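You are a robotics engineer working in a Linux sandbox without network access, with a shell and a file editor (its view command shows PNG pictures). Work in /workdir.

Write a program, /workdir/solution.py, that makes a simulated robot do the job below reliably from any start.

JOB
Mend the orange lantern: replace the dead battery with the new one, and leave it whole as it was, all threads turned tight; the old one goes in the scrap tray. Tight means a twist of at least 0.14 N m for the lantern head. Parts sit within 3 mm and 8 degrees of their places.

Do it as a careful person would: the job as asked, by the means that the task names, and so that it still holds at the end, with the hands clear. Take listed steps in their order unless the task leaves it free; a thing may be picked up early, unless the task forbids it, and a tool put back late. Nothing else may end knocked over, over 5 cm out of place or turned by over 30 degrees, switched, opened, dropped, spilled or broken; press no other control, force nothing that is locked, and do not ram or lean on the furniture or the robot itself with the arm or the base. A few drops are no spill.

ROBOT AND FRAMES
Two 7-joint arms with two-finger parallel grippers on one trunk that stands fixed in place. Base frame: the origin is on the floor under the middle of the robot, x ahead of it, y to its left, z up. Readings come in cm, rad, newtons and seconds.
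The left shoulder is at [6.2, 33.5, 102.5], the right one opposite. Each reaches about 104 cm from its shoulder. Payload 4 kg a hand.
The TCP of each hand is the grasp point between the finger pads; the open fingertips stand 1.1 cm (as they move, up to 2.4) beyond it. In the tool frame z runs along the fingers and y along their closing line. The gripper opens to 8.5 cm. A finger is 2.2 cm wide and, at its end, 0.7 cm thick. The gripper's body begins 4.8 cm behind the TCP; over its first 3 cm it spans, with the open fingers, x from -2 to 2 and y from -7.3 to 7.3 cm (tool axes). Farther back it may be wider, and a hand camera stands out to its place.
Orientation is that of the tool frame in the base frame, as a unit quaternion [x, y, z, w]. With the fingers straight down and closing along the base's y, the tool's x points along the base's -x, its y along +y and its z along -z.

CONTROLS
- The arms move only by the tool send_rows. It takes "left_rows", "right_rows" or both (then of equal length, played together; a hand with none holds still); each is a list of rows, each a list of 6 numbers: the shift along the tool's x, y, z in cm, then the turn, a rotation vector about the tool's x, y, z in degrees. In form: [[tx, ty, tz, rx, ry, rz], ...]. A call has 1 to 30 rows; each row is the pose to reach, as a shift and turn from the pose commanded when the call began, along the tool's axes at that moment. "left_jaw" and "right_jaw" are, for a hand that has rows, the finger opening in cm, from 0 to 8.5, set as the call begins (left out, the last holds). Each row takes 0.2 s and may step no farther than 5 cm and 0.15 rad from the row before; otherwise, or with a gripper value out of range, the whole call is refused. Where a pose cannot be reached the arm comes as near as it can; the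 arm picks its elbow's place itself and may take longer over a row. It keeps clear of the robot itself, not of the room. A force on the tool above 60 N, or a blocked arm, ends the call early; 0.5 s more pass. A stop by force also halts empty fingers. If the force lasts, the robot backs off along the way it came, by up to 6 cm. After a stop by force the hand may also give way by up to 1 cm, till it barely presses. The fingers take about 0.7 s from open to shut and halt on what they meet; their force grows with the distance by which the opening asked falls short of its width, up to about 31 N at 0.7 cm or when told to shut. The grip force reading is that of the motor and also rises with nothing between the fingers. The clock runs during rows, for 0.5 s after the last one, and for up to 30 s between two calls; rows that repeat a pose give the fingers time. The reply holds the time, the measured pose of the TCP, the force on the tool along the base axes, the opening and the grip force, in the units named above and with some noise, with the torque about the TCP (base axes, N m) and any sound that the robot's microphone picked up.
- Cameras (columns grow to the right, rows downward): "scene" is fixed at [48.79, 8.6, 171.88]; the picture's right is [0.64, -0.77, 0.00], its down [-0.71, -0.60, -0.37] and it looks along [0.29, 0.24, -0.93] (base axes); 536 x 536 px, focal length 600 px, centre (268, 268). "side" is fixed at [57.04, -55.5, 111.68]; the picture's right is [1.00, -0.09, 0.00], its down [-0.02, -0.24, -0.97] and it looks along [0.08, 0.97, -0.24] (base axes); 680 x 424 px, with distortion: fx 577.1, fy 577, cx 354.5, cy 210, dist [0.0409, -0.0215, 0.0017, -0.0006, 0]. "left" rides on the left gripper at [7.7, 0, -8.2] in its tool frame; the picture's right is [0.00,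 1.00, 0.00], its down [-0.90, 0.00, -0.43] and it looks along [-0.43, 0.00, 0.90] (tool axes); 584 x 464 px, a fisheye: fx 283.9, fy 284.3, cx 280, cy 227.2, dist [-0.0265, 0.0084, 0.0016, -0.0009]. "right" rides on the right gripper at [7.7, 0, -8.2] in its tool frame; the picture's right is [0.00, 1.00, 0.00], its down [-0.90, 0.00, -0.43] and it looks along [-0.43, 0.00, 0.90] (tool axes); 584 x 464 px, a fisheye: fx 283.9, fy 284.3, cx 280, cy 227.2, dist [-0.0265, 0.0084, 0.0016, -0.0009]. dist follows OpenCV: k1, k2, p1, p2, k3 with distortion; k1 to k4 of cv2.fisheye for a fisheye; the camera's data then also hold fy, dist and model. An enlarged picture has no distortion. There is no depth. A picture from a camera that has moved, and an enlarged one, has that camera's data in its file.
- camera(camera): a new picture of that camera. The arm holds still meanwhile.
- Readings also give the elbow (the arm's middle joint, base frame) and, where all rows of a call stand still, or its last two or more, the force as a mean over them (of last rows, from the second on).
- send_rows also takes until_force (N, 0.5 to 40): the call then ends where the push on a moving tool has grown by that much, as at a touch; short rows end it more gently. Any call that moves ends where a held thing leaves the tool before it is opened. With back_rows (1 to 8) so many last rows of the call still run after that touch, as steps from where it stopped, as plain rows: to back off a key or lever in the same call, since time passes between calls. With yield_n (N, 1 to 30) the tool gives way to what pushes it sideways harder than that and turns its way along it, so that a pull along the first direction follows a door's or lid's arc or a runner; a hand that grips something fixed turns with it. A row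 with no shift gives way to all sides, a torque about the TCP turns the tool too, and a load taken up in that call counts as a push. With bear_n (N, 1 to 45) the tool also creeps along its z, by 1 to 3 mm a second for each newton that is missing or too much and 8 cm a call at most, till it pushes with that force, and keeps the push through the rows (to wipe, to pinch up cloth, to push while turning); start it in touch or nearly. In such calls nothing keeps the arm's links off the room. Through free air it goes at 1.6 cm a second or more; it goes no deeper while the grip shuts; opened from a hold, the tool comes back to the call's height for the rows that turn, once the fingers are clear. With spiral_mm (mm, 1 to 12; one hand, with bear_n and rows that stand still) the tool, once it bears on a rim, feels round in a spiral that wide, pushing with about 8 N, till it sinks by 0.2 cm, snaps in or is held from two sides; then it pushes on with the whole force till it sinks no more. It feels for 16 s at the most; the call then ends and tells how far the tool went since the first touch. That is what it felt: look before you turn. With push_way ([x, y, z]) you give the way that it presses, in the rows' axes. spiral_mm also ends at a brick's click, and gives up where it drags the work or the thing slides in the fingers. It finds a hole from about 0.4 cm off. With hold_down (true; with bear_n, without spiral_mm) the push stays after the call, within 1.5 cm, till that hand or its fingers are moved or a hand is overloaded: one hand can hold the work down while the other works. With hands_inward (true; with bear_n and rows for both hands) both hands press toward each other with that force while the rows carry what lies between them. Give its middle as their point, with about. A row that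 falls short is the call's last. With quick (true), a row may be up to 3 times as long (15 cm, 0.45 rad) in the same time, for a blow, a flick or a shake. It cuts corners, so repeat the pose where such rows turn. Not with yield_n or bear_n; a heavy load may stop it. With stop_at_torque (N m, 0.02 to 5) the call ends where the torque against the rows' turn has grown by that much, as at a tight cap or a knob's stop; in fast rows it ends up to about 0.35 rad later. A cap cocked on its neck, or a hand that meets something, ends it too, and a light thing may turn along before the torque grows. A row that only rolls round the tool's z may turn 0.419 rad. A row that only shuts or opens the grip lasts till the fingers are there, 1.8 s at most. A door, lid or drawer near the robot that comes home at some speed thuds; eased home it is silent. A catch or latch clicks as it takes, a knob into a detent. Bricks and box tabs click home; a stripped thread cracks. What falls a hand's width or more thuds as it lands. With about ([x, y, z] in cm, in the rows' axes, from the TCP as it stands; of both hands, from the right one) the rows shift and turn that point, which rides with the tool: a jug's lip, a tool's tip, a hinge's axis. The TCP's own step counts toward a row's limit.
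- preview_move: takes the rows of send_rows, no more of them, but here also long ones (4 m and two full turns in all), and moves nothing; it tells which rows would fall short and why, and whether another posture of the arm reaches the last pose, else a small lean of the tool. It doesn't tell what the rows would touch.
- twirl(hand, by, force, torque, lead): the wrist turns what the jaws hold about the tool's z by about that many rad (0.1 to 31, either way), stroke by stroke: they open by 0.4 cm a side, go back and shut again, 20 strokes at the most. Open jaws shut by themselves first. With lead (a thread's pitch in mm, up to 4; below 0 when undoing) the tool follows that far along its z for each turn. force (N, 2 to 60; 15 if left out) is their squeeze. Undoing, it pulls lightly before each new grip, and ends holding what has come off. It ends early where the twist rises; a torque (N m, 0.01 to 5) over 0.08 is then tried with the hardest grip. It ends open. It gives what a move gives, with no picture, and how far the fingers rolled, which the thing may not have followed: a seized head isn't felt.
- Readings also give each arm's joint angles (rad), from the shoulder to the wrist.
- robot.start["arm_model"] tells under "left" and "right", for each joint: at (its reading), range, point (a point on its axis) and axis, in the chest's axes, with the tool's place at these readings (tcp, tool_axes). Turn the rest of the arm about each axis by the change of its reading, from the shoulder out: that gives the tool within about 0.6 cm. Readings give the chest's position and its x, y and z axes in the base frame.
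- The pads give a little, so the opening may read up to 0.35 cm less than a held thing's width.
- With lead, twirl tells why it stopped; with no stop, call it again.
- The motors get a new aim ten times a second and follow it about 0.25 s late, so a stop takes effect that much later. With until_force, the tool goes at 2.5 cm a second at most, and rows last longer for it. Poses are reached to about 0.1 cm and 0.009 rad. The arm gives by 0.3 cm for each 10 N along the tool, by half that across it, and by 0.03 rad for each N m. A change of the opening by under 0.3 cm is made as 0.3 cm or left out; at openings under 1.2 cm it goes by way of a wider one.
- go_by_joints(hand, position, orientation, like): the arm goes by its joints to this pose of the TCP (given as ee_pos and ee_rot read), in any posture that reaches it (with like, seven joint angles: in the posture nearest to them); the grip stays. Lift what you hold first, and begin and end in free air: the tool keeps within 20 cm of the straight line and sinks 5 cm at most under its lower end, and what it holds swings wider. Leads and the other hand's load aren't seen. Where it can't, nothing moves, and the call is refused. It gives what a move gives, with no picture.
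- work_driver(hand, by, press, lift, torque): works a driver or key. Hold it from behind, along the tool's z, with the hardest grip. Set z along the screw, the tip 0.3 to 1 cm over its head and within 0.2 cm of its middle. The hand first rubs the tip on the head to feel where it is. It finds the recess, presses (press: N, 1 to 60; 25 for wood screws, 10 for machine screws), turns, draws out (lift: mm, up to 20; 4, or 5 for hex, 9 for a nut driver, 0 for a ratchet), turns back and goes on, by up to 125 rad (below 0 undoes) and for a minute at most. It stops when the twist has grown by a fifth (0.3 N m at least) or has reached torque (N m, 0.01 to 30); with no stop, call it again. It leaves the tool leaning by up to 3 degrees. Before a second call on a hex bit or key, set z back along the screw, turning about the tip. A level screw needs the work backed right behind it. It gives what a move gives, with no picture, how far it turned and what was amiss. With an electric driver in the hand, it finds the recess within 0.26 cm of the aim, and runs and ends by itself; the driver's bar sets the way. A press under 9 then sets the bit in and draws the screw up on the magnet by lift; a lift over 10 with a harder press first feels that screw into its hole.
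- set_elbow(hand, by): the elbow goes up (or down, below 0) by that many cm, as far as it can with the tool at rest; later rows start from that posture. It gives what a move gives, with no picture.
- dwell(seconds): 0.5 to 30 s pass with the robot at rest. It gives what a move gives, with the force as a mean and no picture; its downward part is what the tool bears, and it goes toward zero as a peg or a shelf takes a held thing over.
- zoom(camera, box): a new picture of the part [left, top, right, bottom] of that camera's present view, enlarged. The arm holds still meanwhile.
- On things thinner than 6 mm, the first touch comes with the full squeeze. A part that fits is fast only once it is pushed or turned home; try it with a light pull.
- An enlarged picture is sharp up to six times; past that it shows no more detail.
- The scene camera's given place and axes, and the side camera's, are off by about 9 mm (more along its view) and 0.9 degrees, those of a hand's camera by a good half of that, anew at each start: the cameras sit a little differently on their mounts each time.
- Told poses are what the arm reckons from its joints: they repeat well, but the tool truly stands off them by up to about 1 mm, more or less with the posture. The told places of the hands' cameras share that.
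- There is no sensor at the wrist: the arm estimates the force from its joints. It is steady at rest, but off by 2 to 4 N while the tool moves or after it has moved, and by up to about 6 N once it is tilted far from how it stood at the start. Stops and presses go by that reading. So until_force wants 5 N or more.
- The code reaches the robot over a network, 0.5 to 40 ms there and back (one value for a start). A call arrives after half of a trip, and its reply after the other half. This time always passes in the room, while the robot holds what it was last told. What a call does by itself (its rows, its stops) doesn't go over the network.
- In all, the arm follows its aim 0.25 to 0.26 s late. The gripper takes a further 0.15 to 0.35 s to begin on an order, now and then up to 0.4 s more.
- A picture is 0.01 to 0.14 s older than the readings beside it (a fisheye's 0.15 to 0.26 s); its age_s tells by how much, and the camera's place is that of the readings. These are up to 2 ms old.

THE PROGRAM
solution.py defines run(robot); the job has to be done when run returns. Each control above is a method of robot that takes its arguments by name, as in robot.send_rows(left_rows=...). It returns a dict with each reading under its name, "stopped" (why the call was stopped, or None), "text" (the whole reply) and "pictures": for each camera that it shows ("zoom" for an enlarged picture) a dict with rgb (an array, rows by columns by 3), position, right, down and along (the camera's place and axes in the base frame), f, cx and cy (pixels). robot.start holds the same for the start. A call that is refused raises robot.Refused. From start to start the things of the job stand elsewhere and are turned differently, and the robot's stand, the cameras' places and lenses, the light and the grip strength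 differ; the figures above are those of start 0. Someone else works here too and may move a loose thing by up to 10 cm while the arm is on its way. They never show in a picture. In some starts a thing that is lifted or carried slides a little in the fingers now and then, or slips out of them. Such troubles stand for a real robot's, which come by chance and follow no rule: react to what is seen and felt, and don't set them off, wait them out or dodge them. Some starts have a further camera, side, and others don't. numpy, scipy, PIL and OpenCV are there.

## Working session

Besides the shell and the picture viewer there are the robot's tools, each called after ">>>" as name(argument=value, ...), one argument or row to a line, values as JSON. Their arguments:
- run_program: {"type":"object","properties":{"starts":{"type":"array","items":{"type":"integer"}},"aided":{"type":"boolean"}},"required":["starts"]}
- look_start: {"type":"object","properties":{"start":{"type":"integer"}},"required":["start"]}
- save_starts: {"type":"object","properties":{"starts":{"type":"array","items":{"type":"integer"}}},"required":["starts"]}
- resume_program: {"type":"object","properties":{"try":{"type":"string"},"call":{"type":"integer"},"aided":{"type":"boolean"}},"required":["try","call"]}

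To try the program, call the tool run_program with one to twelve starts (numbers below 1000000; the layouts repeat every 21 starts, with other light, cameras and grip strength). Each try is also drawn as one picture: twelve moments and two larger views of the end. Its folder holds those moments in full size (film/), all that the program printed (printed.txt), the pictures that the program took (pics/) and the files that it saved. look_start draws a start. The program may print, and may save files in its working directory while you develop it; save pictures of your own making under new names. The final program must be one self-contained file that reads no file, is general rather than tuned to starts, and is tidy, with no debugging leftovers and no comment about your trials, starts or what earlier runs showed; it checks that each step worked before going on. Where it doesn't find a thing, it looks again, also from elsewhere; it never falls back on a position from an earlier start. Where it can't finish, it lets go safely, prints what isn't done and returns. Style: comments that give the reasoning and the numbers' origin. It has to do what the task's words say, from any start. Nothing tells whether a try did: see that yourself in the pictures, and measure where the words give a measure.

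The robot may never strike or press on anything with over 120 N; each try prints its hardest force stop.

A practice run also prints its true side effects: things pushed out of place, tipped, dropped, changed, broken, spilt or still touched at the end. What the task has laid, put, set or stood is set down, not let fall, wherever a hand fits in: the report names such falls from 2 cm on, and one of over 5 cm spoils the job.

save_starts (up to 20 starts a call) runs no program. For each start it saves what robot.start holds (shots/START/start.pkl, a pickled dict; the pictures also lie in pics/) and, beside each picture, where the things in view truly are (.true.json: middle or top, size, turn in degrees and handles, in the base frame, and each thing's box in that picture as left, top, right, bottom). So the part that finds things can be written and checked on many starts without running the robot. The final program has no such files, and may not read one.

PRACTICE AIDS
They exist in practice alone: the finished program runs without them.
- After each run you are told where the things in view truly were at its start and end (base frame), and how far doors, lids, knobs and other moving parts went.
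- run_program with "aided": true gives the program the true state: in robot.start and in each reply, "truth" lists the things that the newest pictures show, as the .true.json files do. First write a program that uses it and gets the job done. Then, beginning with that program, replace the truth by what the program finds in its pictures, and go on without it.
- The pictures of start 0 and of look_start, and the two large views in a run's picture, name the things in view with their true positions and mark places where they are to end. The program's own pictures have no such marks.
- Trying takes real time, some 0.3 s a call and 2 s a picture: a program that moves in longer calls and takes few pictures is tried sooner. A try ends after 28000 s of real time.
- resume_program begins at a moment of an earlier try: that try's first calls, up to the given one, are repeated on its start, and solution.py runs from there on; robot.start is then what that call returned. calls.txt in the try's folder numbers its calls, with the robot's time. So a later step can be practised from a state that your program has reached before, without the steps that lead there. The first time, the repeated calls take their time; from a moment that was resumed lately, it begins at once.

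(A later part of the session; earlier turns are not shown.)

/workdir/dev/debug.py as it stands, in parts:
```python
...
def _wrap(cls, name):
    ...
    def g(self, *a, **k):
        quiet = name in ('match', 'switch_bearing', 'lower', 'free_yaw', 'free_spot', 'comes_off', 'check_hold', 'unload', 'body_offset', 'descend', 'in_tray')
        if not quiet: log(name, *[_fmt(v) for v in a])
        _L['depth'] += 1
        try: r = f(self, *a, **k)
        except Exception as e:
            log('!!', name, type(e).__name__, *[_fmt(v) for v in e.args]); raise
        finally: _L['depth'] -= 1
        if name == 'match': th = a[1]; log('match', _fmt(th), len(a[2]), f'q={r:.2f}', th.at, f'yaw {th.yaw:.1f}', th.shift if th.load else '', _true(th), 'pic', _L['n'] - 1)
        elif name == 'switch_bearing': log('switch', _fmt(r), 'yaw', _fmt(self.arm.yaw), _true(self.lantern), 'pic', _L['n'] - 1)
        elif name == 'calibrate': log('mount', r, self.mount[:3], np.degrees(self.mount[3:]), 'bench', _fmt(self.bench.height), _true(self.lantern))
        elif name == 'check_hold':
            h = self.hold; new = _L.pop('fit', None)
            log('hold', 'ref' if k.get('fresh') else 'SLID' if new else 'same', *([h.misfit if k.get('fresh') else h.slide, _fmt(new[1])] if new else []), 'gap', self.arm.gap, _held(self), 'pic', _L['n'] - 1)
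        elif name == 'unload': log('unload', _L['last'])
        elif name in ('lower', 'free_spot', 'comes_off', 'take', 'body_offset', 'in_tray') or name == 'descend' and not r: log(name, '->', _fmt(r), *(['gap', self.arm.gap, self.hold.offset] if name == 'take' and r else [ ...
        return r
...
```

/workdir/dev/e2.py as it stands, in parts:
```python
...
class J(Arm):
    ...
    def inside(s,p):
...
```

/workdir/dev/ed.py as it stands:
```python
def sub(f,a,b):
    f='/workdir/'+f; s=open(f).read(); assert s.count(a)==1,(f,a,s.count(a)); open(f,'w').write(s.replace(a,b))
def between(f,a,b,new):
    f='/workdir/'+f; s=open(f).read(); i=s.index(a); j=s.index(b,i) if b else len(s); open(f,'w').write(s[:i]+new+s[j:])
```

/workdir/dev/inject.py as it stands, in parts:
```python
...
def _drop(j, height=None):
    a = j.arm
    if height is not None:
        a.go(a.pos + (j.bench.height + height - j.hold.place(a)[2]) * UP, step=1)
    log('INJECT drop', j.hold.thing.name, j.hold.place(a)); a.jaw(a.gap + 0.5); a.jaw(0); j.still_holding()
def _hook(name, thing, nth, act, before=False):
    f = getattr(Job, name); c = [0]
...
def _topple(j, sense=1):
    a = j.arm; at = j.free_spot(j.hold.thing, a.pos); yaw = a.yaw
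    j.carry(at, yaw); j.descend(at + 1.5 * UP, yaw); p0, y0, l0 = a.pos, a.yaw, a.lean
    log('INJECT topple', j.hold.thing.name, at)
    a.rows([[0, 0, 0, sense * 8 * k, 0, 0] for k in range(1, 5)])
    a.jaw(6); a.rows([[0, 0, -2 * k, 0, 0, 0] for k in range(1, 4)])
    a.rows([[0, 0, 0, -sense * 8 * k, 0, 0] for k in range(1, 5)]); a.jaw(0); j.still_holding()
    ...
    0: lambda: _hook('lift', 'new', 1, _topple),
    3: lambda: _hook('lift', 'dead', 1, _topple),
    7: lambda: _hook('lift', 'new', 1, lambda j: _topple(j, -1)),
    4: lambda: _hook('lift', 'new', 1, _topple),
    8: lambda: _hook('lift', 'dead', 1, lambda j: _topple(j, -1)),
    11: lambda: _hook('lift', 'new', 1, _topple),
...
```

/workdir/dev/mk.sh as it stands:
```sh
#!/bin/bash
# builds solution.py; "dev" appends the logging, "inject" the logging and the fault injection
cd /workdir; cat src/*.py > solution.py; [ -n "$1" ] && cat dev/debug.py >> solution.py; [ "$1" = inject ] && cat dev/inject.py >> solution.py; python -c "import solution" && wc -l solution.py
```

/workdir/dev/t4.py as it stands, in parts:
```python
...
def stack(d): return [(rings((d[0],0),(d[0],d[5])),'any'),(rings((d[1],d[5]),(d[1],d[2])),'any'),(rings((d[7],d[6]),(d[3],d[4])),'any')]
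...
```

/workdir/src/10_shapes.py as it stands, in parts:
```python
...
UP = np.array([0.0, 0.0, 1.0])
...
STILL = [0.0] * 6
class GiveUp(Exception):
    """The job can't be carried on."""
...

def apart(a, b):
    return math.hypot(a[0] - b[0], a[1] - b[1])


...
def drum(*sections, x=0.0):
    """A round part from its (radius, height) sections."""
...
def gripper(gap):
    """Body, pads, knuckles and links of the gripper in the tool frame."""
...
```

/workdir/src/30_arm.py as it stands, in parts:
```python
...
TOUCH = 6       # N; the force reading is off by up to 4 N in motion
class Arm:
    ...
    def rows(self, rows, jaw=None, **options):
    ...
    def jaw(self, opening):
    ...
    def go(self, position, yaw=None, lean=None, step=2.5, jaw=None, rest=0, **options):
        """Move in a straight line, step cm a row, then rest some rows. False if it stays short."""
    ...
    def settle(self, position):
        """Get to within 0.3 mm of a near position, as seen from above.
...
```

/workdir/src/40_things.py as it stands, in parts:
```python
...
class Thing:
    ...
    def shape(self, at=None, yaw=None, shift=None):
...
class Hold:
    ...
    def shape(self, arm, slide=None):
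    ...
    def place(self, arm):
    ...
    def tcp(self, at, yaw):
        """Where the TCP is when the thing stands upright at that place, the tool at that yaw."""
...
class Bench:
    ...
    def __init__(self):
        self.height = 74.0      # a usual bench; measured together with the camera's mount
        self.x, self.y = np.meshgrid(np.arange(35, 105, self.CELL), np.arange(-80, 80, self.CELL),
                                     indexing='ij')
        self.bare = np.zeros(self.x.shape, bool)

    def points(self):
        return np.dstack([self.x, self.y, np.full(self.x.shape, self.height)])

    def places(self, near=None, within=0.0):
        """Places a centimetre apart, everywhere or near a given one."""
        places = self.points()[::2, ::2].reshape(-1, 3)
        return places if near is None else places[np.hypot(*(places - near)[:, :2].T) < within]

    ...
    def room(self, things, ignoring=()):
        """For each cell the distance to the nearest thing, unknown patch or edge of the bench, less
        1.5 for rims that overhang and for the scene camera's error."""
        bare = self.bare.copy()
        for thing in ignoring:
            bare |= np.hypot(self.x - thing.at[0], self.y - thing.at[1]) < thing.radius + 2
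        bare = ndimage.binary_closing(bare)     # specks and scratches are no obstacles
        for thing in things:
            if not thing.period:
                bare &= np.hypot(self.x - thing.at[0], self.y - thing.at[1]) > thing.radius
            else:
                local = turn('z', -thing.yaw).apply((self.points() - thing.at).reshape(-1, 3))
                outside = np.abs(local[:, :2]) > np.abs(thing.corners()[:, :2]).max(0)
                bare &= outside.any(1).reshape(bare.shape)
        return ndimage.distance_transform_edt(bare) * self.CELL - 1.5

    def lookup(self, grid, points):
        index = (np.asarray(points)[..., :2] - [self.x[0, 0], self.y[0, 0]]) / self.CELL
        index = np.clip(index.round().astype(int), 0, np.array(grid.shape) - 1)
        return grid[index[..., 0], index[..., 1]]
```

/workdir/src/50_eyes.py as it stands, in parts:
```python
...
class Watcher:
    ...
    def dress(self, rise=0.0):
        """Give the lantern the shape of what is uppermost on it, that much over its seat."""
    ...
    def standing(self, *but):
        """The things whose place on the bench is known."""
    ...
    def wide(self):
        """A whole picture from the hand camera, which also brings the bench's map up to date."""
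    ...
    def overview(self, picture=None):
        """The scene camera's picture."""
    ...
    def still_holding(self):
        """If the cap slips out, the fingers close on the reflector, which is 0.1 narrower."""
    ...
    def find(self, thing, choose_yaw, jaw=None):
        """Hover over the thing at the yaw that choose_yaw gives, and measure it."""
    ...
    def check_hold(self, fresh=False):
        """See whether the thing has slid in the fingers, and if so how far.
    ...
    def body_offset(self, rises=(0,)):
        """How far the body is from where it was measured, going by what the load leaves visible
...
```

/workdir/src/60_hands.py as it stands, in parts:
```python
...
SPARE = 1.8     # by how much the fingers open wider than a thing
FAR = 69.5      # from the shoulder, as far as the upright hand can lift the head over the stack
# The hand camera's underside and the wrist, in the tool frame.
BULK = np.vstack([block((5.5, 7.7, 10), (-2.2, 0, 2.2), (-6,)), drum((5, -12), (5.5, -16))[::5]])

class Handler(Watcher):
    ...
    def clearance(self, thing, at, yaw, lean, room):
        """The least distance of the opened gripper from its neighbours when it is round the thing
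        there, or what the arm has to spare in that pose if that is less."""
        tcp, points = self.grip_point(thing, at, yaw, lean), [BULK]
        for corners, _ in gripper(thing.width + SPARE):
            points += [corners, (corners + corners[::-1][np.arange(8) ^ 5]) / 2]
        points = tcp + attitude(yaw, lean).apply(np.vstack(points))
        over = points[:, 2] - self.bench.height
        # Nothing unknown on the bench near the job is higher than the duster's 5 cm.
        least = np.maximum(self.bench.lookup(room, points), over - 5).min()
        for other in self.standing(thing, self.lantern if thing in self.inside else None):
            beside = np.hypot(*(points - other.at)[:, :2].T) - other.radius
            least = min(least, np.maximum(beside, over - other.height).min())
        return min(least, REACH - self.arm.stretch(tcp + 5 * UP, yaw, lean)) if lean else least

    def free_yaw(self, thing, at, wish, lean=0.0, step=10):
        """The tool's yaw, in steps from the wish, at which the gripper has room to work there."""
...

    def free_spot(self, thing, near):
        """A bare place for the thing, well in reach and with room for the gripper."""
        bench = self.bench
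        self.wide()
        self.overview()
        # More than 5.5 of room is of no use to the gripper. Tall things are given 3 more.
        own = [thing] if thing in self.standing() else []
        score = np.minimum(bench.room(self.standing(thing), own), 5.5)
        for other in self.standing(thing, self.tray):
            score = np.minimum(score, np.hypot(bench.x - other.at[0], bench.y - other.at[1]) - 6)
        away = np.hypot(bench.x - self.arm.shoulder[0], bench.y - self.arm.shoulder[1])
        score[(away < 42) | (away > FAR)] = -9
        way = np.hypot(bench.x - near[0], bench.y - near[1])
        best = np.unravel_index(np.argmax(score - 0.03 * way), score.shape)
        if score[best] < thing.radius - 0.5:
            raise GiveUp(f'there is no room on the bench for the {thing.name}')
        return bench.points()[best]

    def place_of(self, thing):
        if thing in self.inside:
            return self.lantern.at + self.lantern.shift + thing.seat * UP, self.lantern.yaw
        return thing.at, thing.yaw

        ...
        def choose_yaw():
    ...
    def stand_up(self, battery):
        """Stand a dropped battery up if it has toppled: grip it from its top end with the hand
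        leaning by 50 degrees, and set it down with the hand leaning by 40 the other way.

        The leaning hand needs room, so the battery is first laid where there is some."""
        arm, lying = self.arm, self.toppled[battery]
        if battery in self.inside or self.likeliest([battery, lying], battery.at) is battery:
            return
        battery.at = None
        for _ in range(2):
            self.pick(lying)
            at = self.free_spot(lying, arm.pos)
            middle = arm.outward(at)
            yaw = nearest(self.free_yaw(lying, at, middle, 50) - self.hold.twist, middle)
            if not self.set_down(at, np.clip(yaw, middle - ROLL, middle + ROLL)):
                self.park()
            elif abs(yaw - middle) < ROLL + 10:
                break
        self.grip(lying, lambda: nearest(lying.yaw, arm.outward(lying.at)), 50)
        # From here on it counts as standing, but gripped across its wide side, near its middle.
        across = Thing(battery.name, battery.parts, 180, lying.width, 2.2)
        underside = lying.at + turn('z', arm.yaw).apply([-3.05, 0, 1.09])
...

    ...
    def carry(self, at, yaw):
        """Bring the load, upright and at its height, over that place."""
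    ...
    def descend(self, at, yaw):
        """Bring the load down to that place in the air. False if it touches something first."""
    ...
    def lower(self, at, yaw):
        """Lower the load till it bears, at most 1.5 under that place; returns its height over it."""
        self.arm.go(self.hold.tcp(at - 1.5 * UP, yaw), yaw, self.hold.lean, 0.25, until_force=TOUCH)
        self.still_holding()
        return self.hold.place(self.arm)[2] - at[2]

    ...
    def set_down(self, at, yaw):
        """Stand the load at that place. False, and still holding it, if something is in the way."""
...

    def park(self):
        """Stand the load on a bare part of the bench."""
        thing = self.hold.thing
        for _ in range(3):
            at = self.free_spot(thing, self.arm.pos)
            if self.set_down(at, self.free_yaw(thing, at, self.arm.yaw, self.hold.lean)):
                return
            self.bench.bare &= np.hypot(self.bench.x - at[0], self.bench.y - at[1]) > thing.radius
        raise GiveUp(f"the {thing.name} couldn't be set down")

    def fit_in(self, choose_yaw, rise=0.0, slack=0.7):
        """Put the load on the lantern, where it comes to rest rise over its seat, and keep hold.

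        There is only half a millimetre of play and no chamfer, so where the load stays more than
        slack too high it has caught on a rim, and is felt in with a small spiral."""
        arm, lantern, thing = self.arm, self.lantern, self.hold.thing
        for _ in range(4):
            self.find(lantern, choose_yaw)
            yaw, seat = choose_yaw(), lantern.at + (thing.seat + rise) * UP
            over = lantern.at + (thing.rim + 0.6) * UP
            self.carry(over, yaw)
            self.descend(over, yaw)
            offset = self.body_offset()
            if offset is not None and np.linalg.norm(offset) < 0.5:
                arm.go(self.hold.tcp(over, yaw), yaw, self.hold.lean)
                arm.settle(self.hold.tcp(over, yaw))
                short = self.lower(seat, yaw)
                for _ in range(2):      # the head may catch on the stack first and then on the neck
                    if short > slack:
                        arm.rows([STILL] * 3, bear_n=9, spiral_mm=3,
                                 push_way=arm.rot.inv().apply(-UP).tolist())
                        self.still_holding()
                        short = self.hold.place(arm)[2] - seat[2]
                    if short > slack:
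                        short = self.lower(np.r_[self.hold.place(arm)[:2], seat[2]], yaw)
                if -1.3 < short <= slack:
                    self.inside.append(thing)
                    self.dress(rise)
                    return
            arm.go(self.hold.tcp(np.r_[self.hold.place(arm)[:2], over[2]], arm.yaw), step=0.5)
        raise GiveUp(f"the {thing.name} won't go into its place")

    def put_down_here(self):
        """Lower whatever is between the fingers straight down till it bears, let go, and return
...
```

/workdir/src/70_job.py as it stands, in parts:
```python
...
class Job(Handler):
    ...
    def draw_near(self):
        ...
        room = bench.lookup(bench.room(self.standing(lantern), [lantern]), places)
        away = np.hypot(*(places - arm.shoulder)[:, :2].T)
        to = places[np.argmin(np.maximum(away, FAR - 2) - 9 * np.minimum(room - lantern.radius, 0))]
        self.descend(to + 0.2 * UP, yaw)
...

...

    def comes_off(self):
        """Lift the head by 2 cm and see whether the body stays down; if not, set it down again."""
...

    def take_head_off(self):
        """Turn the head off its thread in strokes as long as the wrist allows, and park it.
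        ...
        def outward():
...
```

View /workdir/dev/m1.png

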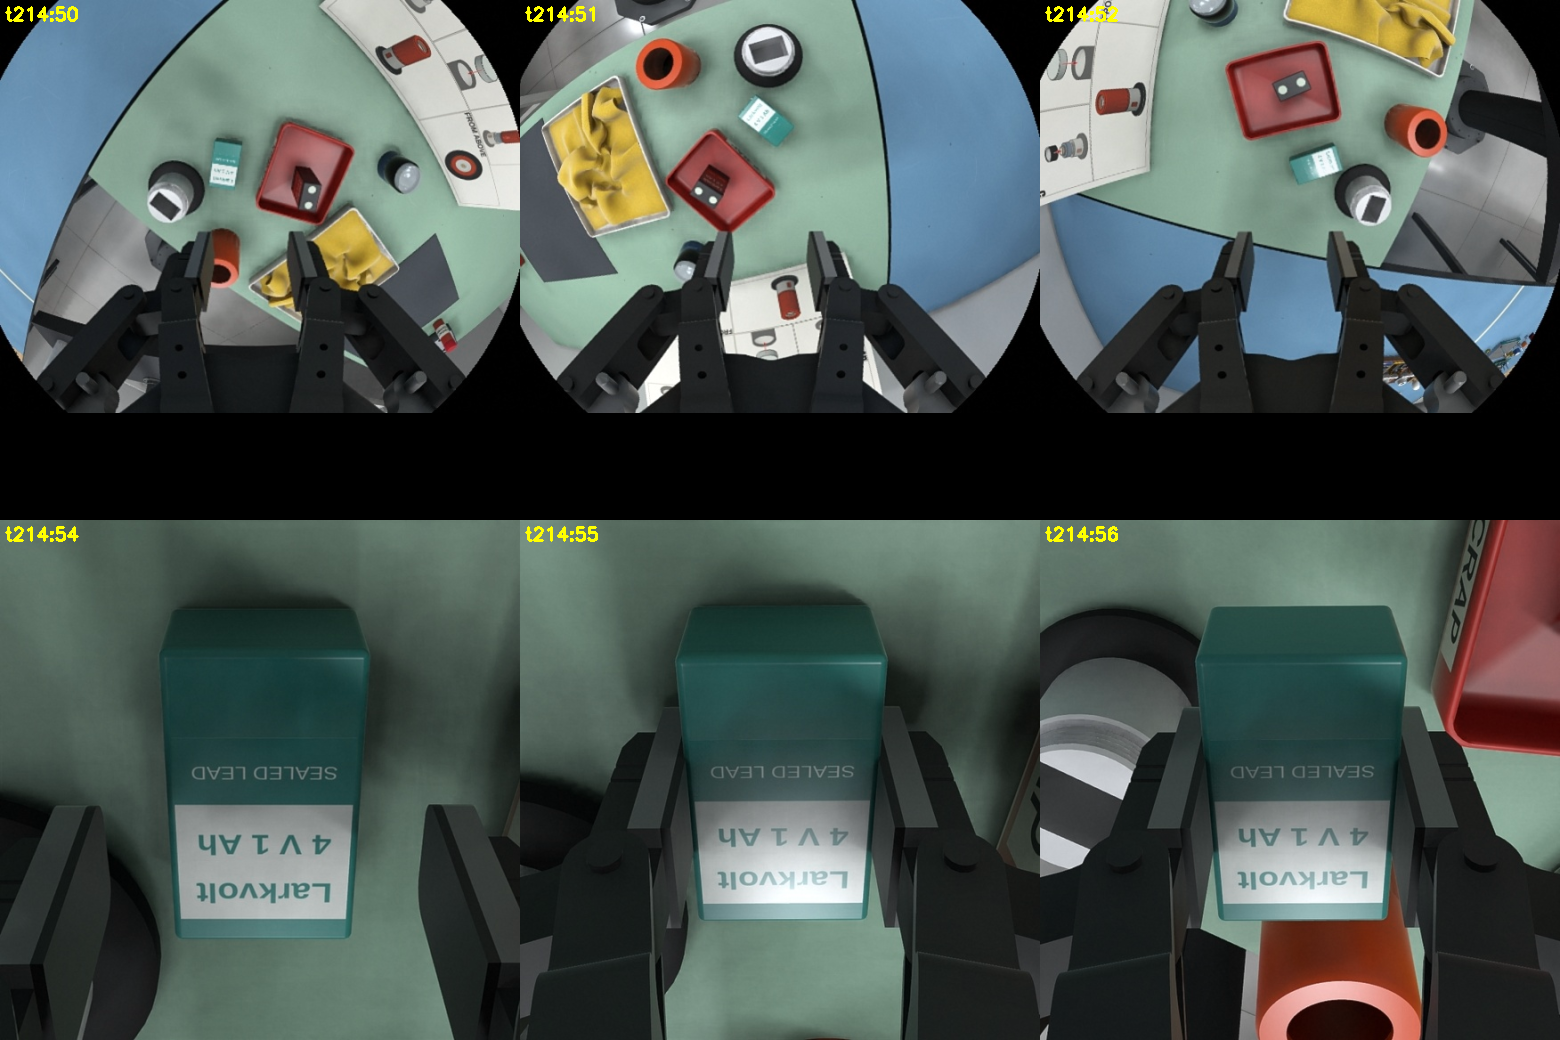

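```bash
cd /workdir; python - <<'EOF'
import sys; sys.path.insert(0,'dev')
from ed import *
sub('src/10_shapes.py','''def apart(a, b):
    return math.hypot(a[0] - b[0], a[1] - b[1])
''','''def apart(points, point):
    """Distance as seen from above."""
    return np.linalg.norm(np.asarray(points)[..., :2] - point[:2], axis=-1)
''')
sub('src/40_things.py','''        self.x, self.y = np.meshgrid(np.arange(35, 105, self.CELL), np.arange(-80, 80, self.CELL),
                                     indexing='ij')
        self.bare = np.zeros(self.x.shape, bool)

    def points(self):
        return np.dstack([self.x, self.y, np.full(self.x.shape, self.height)])
''','''        self.cells = np.dstack(np.mgrid[35:105:self.CELL, -80:80:self.CELL])    # all within reach
        self.bare = np.zeros(self.cells.shape[:2], bool)

    def points(self):
        return np.dstack([self.cells, np.full(self.bare.shape, self.height)])
''')
sub('src/40_things.py',"places[np.hypot(*(places - near)[:, :2].T) < within]","places[apart(places, near) < within]")
sub('src/40_things.py',"np.hypot(self.x - thing.at[0], self.y - thing.at[1]) < thing.radius + 2","apart(self.cells, thing.at) < thing.radius + 2")
sub('src/40_things.py',"np.hypot(self.x - thing.at[0], self.y - thing.at[1]) > thing.radius","apart(self.cells, thing.at) > thing.radius")
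sub('src/40_things.py',"(np.asarray(points)[..., :2] - [self.x[0, 0], self.y[0, 0]]) / self.CELL","(points[..., :2] - self.cells[0, 0]) / self.CELL")
sub('src/60_hands.py',"beside = np.hypot(*(points - other.at)[:, :2].T) - other.radius","beside = apart(points, other.at) - other.radius")
sub('src/60_hands.py',"drum((5, -12), (5.5, -16))[::5]])","drum((4, -8.5), (5, -12), (5.5, -16))[::5]])")
between('src/60_hands.py','    def free_spot','    def place_of','''    def free_spot(self, thing, lean=0.0, avoid=()):
        """A bare place for the thing near the hand, with room for the gripper at that lean."""
        arm, bench = self.arm, self.bench
        self.wide()
        self.overview()
        room = bench.room(self.standing(thing), [thing] if thing in self.standing() else [])
        places = bench.places()
        # More than 5.5 of room is of no use to the upright gripper. Tall things are given 3 more.
        score = np.minimum(bench.lookup(room, places), 5.5)
        for at in [*(other.at for other in self.standing(thing, self.tray)), *avoid]:
            score = np.minimum(score, apart(places, at) - 6)
        away = apart(places, arm.shoulder)
        usable = (score > thing.radius - 0.5) & (away > NEAR) & (away < FAR)
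        if not usable.any():
            raise GiveUp(f'there is no room on the bench for the {thing.name}')
        places, score = places[usable], (score - 0.03 * apart(places, arm.pos))[usable]
        for number, at in enumerate(places if lean else []):
            score[number] += 3 * min(1.5, max(self.clearance(thing, at, yaw, lean, room)
                                              for yaw in arm.outward(at) + np.arange(-120, 121, 30)))
        return places[np.argmax(score)]

''')
sub('src/60_hands.py',"FAR = 69.5      # from the shoulder, as far as the upright hand can lift the head over the stack\n","""# The upright hand works this far from the shoulder: nearer, the forearm comes close to the trunk,
# and farther it can't lift the head over the stack.
NEAR, FAR = 42, 69.5
""")
sub('src/60_hands.py',"at = self.free_spot(lying, arm.pos)","at = self.free_spot(lying, 50)")
between('src/60_hands.py','    def park','    def put_down_here','''    def park(self):
        """Stand the load on a bare part of the bench."""
        thing, blocked = self.hold.thing, []
        for _ in range(3):
            lean = self.hold.lean if abs(self.hold.lean) > 10 else 0
            at = self.free_spot(thing, lean, blocked)
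            if self.set_down(at, self.free_yaw(thing, at, self.arm.yaw, lean)):
                return
            blocked.append(at)
        raise GiveUp(f"the {thing.name} couldn't be set down")

    def comes_off(self):
        """Lift the load by 2 cm and see whether the body stays down; if not, set it down again."""
        arm = self.arm
        level = arm.pos
        arm.go(level + 2 * UP, step=0.4, rest=3)
        self.still_holding()
        offset = self.body_offset((0, 0.8, 1.6, 2))
        if offset is not None and offset[2] < 0.5:
            return True
        arm.go(level, step=0.3, until_force=TOUCH + 3)
        return False

    def feel_in(self, seat, yaw, slack):
        """Lower the load to its seat, and return how much too high it stays.

        There is only half a millimetre of play and no chamfer, so where it stays more than slack
        too high it has caught on a rim, and is felt in with a small spiral. The head may catch on
        the stack first and then on the neck."""
        arm = self.arm
        short = self.lower(seat, yaw)
        for _ in range(2):
            if short > slack:
                arm.rows([STILL] * 3, bear_n=9, spiral_mm=3, push_way=arm.rot.inv().apply(-UP).tolist())
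                self.check_hold()
                short = self.hold.place(arm)[2] - seat[2]
            if short > slack:
                short = self.lower(np.r_[self.hold.place(arm)[:2], seat[2]], yaw)
        return short

    def fit_in(self, choose_yaw, rise=0.0, slack=0.7):
        """Put the load on the lantern, where it comes to rest rise over its seat, and keep hold."""
        arm, lantern, thing = self.arm, self.lantern, self.hold.thing
        for _ in range(4):
            self.find(lantern, choose_yaw)
            yaw, over = choose_yaw(), lantern.at + (thing.rim + 0.6) * UP
            self.carry(over, yaw)
            self.descend(over, yaw)
            offset = self.body_offset()
            if offset is None or np.linalg.norm(offset) > 0.5:
                continue
            arm.go(self.hold.tcp(over, yaw), yaw, self.hold.lean)
            arm.settle(self.hold.tcp(over, yaw))
            short = self.feel_in(lantern.at + (thing.seat + rise) * UP, yaw, slack)
            # A load that takes the body up with it is in, whatever its height seemed to be.
            if short > -1.3 and (short <= slack or not self.comes_off()):
                self.inside.append(thing)
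                self.dress(rise)
                return
            arm.go(self.hold.tcp(np.r_[self.hold.place(arm)[:2], over[2]], arm.yaw), step=0.5)
        raise GiveUp(f"the {thing.name} won't go into its place")

''')
sub('src/60_hands.py','''0.25, until_force=TOUCH)
        self.still_holding()
''','''0.25, until_force=TOUCH)
        self.check_hold()
''')
between('src/70_job.py','    def comes_off','    def take_head_off','')
sub('src/70_job.py','''        away = np.hypot(*(places - arm.shoulder)[:, :2].T)
''','''        away = apart(places, arm.shoulder)
''')
sub('dev/inject.py',"j.free_spot(j.hold.thing, a.pos)","j.free_spot(j.hold.thing)")
sub('dev/inject.py',"    3: lambda: _hook('lift', 'dead', 1, _topple),","    3: lambda: _hook('lift', 'new', 1, _topple),")
sub('dev/inject.py',"    7: lambda: _hook('lift', 'new', 1, lambda j: _topple(j, -1)),","    7: lambda: _hook('lift', 'new', 1, _topple),")
sub('dev/inject.py',"    8: lambda: _hook('lift', 'dead', 1, lambda j: _topple(j, -1)),","    8: lambda: _hook('lift', 'dead', 1, _topple),\n    5: lambda: _hook('lift', 'dead', 1, _topple),")
sub('dev/inject.py',"    j.carry(at, yaw); j.descend","    j.hold.taken = j.hold.taken[0], 0.0; j.check_hold = lambda **k: None\n    j.carry(at, yaw); j.descend")
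sub('dev/inject.py',"a.jaw(0); j.still_holding()\n_PLAN","a.jaw(0); del j.check_hold; j.still_holding()\n_PLAN")
EOF
grep -n "self\.x\b\|bench\.x\|\.y\b" src/*.py; grep -n "np.hypot" src/*.py; dev/mk.sh inject
```

```text
src/20_vision.py:52:            off_axis = np.maximum(np.hypot(ray[..., 0], ray[..., 1]), 1e-9)
src/20_vision.py:117:            lengths = np.maximum(np.hypot(*sides.T), 1e-6)
src/20_vision.py:159:        same = real_later & (np.hypot(*(edge_later - edge).T) < 2)
src/40_things.py:29:        return np.hypot(*self.corners()[:, :2].T).max()
1594 solution.py
```

```bash
cd /workdir; python - <<'EOF'
import sys; sys.path.insert(0,'dev')
from ed import *
sub('src/60_hands.py','''0.25, until_force=TOUCH)
        self.check_hold()
''','''0.25, until_force=TOUCH)
        self.still_holding()
''')
between('src/60_hands.py','''        arm = self.arm
        short = self.lower(seat, yaw)''','    def fit_in','''        arm, hold = self.arm, self.hold

        def excess():
            self.still_holding()
            if not hold.thing.period:   # it may have slid meanwhile; the pocket hides a battery
                self.check_hold()
            return hold.place(arm)[2] - seat[2]

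        self.lower(seat, yaw)
        for _ in range(2):
            if (short := excess()) <= slack:
                return short
            arm.rows([STILL] * 3, bear_n=9, spiral_mm=3, push_way=arm.rot.inv().apply(-UP).tolist())
            if excess() > slack:
                self.lower(np.r_[hold.place(arm)[:2], seat[2]], yaw)
        return excess()

''')
sub('dev/debug.py',"name in ('lower', 'free_spot',","name in ('feel_in', 'lower', 'free_spot',")
EOF
python --version; dev/mk.sh inject
```

```text
Python 3.13.15
1600 solution.py
```

>>> run_program(
  starts=[210,213,217,214,218,215,221],
  aided=true,
)

```text
start 210: the program ran to its end; ended at 553 s after 353 calls; force stops 0; side effects: none; picture: runs/028_start210/film.png
truly, at the start (base frame, cm): lantern body middle [68.7, 36.7, 76.9], turned -90.0 degrees; new battery middle [59.9, 41.2, 77.1], turned -86.0 degrees; reflector cup middle [68.7, 36.7, 83.3], turned -90.0 degrees; thick lens middle [68.7, 36.7, 85.0], turned -90.0 degrees; lantern head middle [68.7, 36.7, 82.5], turned -90.0 degrees; scrap tray inside top [81.2, 21.0, 74.4], turned -90.0 degrees; duster middle [63.8, 8.0, 75.6], its own corners [[55.3, 17.1, 74.6], [53.4, -1.1, 74.5], [74.4, -1.0, 74.5], [74.6, 17.1, 74.5]], 54% lying open; rag dish middle [64.0, 8.0, 75.1], turned -90.0 degrees
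truly, at the end (base frame, cm): lantern body middle [69.5, 36.7, 76.9], turned -93.0 degrees; new battery middle [69.5, 36.8, 78.3], turned -93.0 degrees; light puck middle [69.5, 36.7, 82.6], turned -93.0 degrees; reflector cup middle [69.4, 36.8, 83.3], turned -93.0 degrees; thick lens middle [69.5, 36.7, 85.0], turned -93.0 degrees; lantern head middle [69.5, 36.7, 82.5], turned -24.0 degrees; dead battery middle [80.1, 21.2, 77.5], turned -9.0 degrees; scrap tray inside top [81.2, 21.0, 74.4], turned -90.0 degrees; scrap tray middle [81.2, 21.0, 75.5], turned -90.0 degrees; duster middle [63.8, 8.0, 75.6], its own corners [[55.3, 17.1, 74.6], [53.4, -1.1, 74.5], [74.4, -1.0, 74.5], [74.6, 17.1, 74.5]], 54% lying open; rag dish middle [64.0, 8.0, 75.1], turned -90.0 degrees; lantern leaflet middle [101.7, 21.4, 87.3], turned -88.0 degrees
Looking again: the new battery has slipped from the fingers.

start 213: the program crashed; ended at 233 s after 150 calls; force stops 0; side effects: none; picture: runs/028_start213/film.png
truly, at the start (base frame, cm): lantern body middle [68.8, 33.3, 76.9], turned -158.0 degrees; new battery middle [71.4, 23.7, 77.1], turned -112.0 degrees; reflector cup middle [68.8, 33.3, 83.3], turned -158.0 degrees; thick lens middle [68.8, 33.3, 85.0], turned -158.0 degrees; lantern head middle [68.8, 33.3, 82.5], turned -158.0 degrees; scrap tray inside top [86.2, 21.0, 74.4], turned -90.0 degrees; card holder middle [47.0, 86.2, 74.9], turned 0.0 degrees
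truly, at the end (base frame, cm): lantern body middle [69.2, 33.5, 76.9], turned -155.0 degrees; new battery middle [71.8, 23.8, 77.1], turned -110.0 degrees; contact cap middle [60.0, 26.1, 75.1], turned -155.0 degrees; light puck middle [60.0, 26.1, 76.8], turned -155.0 degrees; reflector cup middle [59.9, 26.1, 77.5], turned -155.0 degrees; thick lens middle [60.0, 26.1, 79.2], turned -155.0 degrees; lantern head middle [60.9, 42.0, 77.6], turned -175.0 degrees; dead battery middle [85.0, 21.0, 77.5], turned 171.0 degrees; scrap tray inside top [86.2, 21.0, 74.4], turned -90.0 degrees; scrap tray middle [86.2, 21.0, 75.5], turned -90.0 degrees; duster middle [68.8, 8.0, 75.6], its own corners [[60.3, 17.1, 74.6], [58.4, -1.1, 74.5], [79.4, -1.0, 74.5], [79.6, 17.1, 74.5]], 54% lying open; rag dish middle [69.0, 8.0, 75.1], turned -90.0 degrees; lantern leaflet middle [107.0, 30.8, 87.3], turned -87.0 degrees
Looking again: the new battery has slipped from the fingers.
Stopped: row 1 steps farther than a row can; nothing moved. Not done: putting the new battery in, putting the stack back, screwing the head on tight.
Traceback (most recent call last):
  File "solution.py", line 1600, in run
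    _run2(robot)
    ~~~~~^^^^^^^
  File "solution.py", line 1553, in run
    try: _run(_Robot(robot))
         ~~~~^^^^^^^^^^^^^^^
  File "solution.py", line 1476, in run
    job.withdraw()
    ~~~~~~~~~~~~^^
  File "solution.py", line 1504, in g
    try: r = f(self, *a, **k)
             ~^^^^^^^^^^^^^^^
  File "solution.py", line 1467, in withdraw
    self.travel(np.r_[self.arm.pos[:2], self.bench.height + SURVEY], self.arm.yaw)
    ~~~~~~~~~~~^^^^^^^^^^^^^^^^^^^^^^^^^^^^^^^^^^^^^^^^^^^^^^^^^^^^^^^^^^^^^^^^^^^
  File "solution.py", line 748, in travel
    arm.go(position, yaw, lean, 2 if self.hold else 3, jaw, rest=2)
    ~~~~~~^^^^^^^^^^^^^^^^^^^^^^^^^^^^^^^^^^^^^^^^^^^^^^^^^^^^^^^^^
  File "solution.py", line 413, in go
    self.rows([np.r_[back.apply(pose[:3] - self.pos),
    ~~~~~~~~~^^^^^^^^^^^^^^^^^^^^^^^^^^^^^^^^^^^^^^^^
  File "solution.py", line 398, in rows
    self.note(self.robot.send_rows(**options))
              ~~~~~~~~~~~~~~~~~~~~^^^^^^^^^^^
  File "solution.py", line 1533, in g
    r = getattr(s.r, n)(**k); s.see(r); _L['calls'] += 1; j = _L['job']
Refused: row 1 steps farther than a row can; nothing moved

start 217: the program ran to its end; ended at 287 s after 193 calls; force stops 0; side effects: none; picture: runs/028_start217/film.png
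truly, at the start (base frame, cm): lantern body middle [62.0, 33.9, 76.9], turned -118.0 degrees; new battery middle [52.2, 37.8, 77.1], turned 175.0 degrees; reflector cup middle [62.0, 33.9, 83.3], turned -118.0 degrees; thick lens middle [62.0, 33.9, 85.0], turned -118.0 degrees; lantern head middle [62.0, 33.9, 82.5], turned -118.0 degrees; scrap tray inside top [81.2, 21.0, 74.4], turned -90.0 degrees; duster middle [63.8, 8.0, 75.6], its own corners [[55.3, 17.1, 74.6], [53.4, -1.1, 74.5], [74.4, -1.0, 74.5], [74.6, 17.1, 74.5]], 54% lying open; rag dish middle [64.0, 8.0, 75.1], turned -90.0 degrees
truly, at the end (base frame, cm): lantern body middle [62.3, 33.7, 76.9], turned -116.0 degrees; new battery middle [72.2, 24.4, 75.7], turned 166.0 degrees; contact cap middle [55.0, 24.0, 75.1], turned -117.0 degrees; reflector cup middle [55.0, 24.0, 77.5], turned -116.0 degrees; thick lens middle [55.1, 24.1, 79.2], turned -115.0 degrees; lantern head middle [73.2, 37.9, 77.6], turned 147.0 degrees; dead battery middle [80.4, 21.1, 77.5], turned 170.0 degrees; scrap tray inside top [81.6, 20.9, 74.4], turned -92.0 degrees; scrap tray middle [81.6, 20.9, 75.5], turned -92.0 degrees; duster middle [63.8, 8.0, 75.6], its own corners [[55.3, 17.1, 74.6], [53.4, -1.1, 74.5], [74.4, -1.0, 74.5], [74.6, 17.1, 74.5]], 54% lying open; rag dish middle [64.0, 8.0, 75.1], turned -90.0 degrees; lantern leaflet middle [101.0, 34.5, 87.3], turned -87.0 degrees
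Looking again: the cap with light, reflector and lens isn't to be seen in the fingers.
Looking again: the new battery has slipped from the fingers.
Stopped: the new battery isn't to be found on the bench. Not done: putting the new battery in, putting the stack back, screwing the head on tight.

start 214: the program ran to its end; ended at 545 s after 364 calls; force stops 0; side effects: none; picture: runs/028_start214/film.png
truly, at the start (base frame, cm): lantern body middle [66.8, -22.3, 76.9], turned -136.0 degrees; new battery middle [76.9, -26.5, 77.1], turned 2.0 degrees; reflector cup middle [66.8, -22.3, 83.3], turned -136.0 degrees; thick lens middle [66.8, -22.3, 85.0], turned -136.0 degrees; lantern head middle [66.8, -22.3, 82.5], turned -136.0 degrees; scrap tray inside top [69.6, -39.8, 74.4], turned 163.0 degrees; duster middle [50.7, -46.5, 75.6], its own corners [[51.2, -34.1, 74.6], [37.0, -45.6, 74.5], [51.9, -60.4, 74.5], [64.8, -47.7, 74.5]], 54% lying open; rag dish middle [50.9, -46.7, 75.1], turned -135.0 degrees; scrap tray middle [69.6, -39.8, 75.5], turned 163.0 degrees
truly, at the end (base frame, cm): lantern body middle [67.4, -21.8, 76.9], turned -147.0 degrees; new battery middle [67.4, -21.8, 78.3], turned -147.0 degrees; light puck middle [67.4, -21.8, 82.6], turned -147.0 degrees; reflector cup middle [67.3, -21.8, 83.3], turned -147.0 degrees; thick lens middle [67.3, -21.8, 85.0], turned -147.0 degrees; lantern head middle [67.4, -21.8, 82.5], turned -156.0 degrees; dead battery middle [68.6, -39.7, 77.5], turned 174.0 degrees; scrap tray inside top [69.6, -39.8, 74.4], turned 163.0 degrees; scrap tray middle [69.6, -39.8, 75.5], turned 163.0 degrees; duster middle [50.7, -46.5, 75.6], its own corners [[51.2, -34.1, 74.6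], [37.0, -45.6, 74.5], [51.9, -60.4, 74.5], [64.8, -47.7, 74.5]], 54% lying open; rag dish middle [50.9, -46.7, 75.1], turned -135.0 degrees
Looking again: the new battery has slipped from the fingers.

start 218: the program ran to its end; ended at 472 s after 318 calls; force stops 0; side effects: none; picture: runs/028_start218/film.png
truly, at the start (base frame, cm): lantern body middle [64.4, 38.1, 76.9], turned -104.0 degrees; new battery middle [62.8, 28.4, 77.1], turned 11.0 degrees; reflector cup middle [64.4, 38.1, 83.3], turned -104.0 degrees; thick lens middle [64.4, 38.1, 85.0], turned -104.0 degrees; lantern head middle [64.4, 38.1, 82.5], turned -104.0 degrees; scrap tray inside top [81.2, 26.0, 74.4], turned -90.0 degrees; duster middle [63.8, 13.0, 75.6], its own corners [[55.3, 22.1, 74.6], [53.4, 3.9, 74.5], [74.4, 4.0, 74.5], [74.6, 22.1, 74.5]], 54% lying open; rag dish middle [64.0, 13.0, 75.1], turned -90.0 degrees
truly, at the end (base frame, cm): lantern body middle [65.3, 38.0, 76.9], turned -119.0 degrees; new battery middle [65.3, 38.1, 78.3], turned 61.0 degrees; contact cap middle [65.2, 38.1, 80.9], turned -120.0 degrees; light puck middle [65.2, 38.1, 82.6], turned -119.0 degrees; reflector cup middle [65.2, 38.1, 83.3], turned -120.0 degrees; thick lens middle [65.2, 38.1, 85.0], turned -120.0 degrees; lantern head middle [65.3, 38.0, 82.5], turned -82.0 degrees; dead battery middle [80.3, 26.0, 77.5], turned 175.0 degrees; scrap tray inside top [81.2, 26.0, 74.4], turned -90.0 degrees; scrap tray middle [81.2, 26.0, 75.5], turned -90.0 degrees; duster middle [63.8, 13.0, 75.6], its own corners [[55.3, 22.1, 74.6], [53.4, 3.9, 74.5], [74.4, 4.0, 74.5], [74.6, 22.1, 74.5]], 54% lying open; rag dish middle [64.0, 13.0, 75.1], turned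 -90.0 degrees; lantern leaflet middle [102.2, 39.4, 87.3], turned -94.0 degrees
Looking again: the dead battery has slipped from the fingers.

start 215: the program ran to its end; ended at 340 s after 212 calls; force stops 0; side effects: none; picture: runs/028_start215/film.png
truly, at the start (base frame, cm): lantern body middle [62.1, 30.5, 76.9], turned -71.0 degrees; new battery middle [70.7, 33.7, 77.1], turned -110.0 degrees; reflector cup middle [62.1, 30.5, 83.3], turned -71.0 degrees; thick lens middle [62.1, 30.5, 85.0], turned -71.0 degrees; lantern head middle [62.1, 30.5, 82.5], turned -71.0 degrees; scrap tray inside top [81.2, 21.0, 74.4], turned -90.0 degrees; duster middle [63.8, 8.0, 75.6], its own corners [[55.3, 17.1, 74.6], [53.4, -1.1, 74.5], [74.4, -1.0, 74.5], [74.6, 17.1, 74.5]], 54% lying open; rag dish middle [64.0, 8.0, 75.1], turned -90.0 degrees
truly, at the end (base frame, cm): lantern body middle [62.4, 30.3, 76.9], turned -69.0 degrees; new battery middle [70.7, 33.5, 77.1], turned -110.0 degrees; contact cap middle [52.9, 24.0, 75.1], turned -69.0 degrees; reflector cup middle [53.0, 23.9, 77.5], turned -70.0 degrees; thick lens middle [53.0, 23.9, 79.2], turned -70.0 degrees; lantern head middle [55.0, 39.0, 77.6], turned -87.0 degrees; dead battery middle [71.8, 43.9, 75.1], turned 129.0 degrees; scrap tray inside top [81.2, 21.0, 74.4], turned -90.0 degrees; scrap tray middle [81.2, 21.0, 75.5], turned -90.0 degrees; duster middle [63.8, 8.0, 75.6], its own corners [[55.3, 17.1, 74.6], [53.4, -1.1, 74.5], [74.4, -1.0, 74.5], [74.6, 17.1, 74.5]], 54% lying open; rag dish middle [64.0, 8.0, 75.1], turned -90.0 degrees; lantern leaflet middle [101.4, 17.3, 87.3], turned -87.0 degrees
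Looking again: the dead battery has slipped from the fingers.
Stopped: the dead battery couldn't be gripped. Not done: standing the dead battery up, putting the dead battery in the scrap tray, putting the new battery in, putting the stack back, screwing the head on tight.

start 221: the program ran to its end; ended at 272 s after 175 calls; force stops 0; side effects: none; picture: runs/028_start221/film.png
truly, at the start (base frame, cm): lantern body middle [74.7, 28.4, 76.9], turned -97.0 degrees; new battery middle [62.0, 27.2, 77.1], turned 127.0 degrees; reflector cup middle [74.7, 28.4, 83.3], turned -97.0 degrees; thick lens middle [74.7, 28.4, 85.0], turned -97.0 degrees; lantern head middle [74.7, 28.4, 82.5], turned -97.0 degrees; scrap tray inside top [86.2, 21.0, 74.4], turned -90.0 degrees
truly, at the end (base frame, cm): lantern body middle [75.1, 28.4, 76.9], turned -94.0 degrees; new battery middle [66.6, 25.9, 75.7], turned -86.0 degrees; contact cap middle [63.0, 39.0, 75.1], turned -124.0 degrees; reflector cup middle [63.0, 39.0, 77.5], turned -124.0 degrees; thick lens middle [63.0, 39.0, 79.2], turned -124.0 degrees; lantern head middle [75.0, 40.0, 77.6], turned -113.0 degrees; dead battery middle [85.1, 21.2, 77.5], turned 172.0 degrees; scrap tray inside top [86.2, 21.0, 74.4], turned -90.0 degrees; duster middle [68.8, 8.0, 75.6], its own corners [[60.3, 17.1, 74.6], [58.4, -1.1, 74.5], [79.4, -1.0, 74.5], [79.6, 17.1, 74.5]], 54% lying open; rag dish middle [69.0, 8.0, 75.1], turned -90.0 degrees; scrap tray middle [86.2, 21.0, 75.5], turned -90.0 degrees; lantern leaflet middle [105.8, 38.0, 87.3], turned -85.0 degrees
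Looking again: the new battery has slipped from the fingers.
Stopped: the new battery isn't to be found on the bench. Not done: putting the new battery in, putting the stack back, screwing the head on tight.
```

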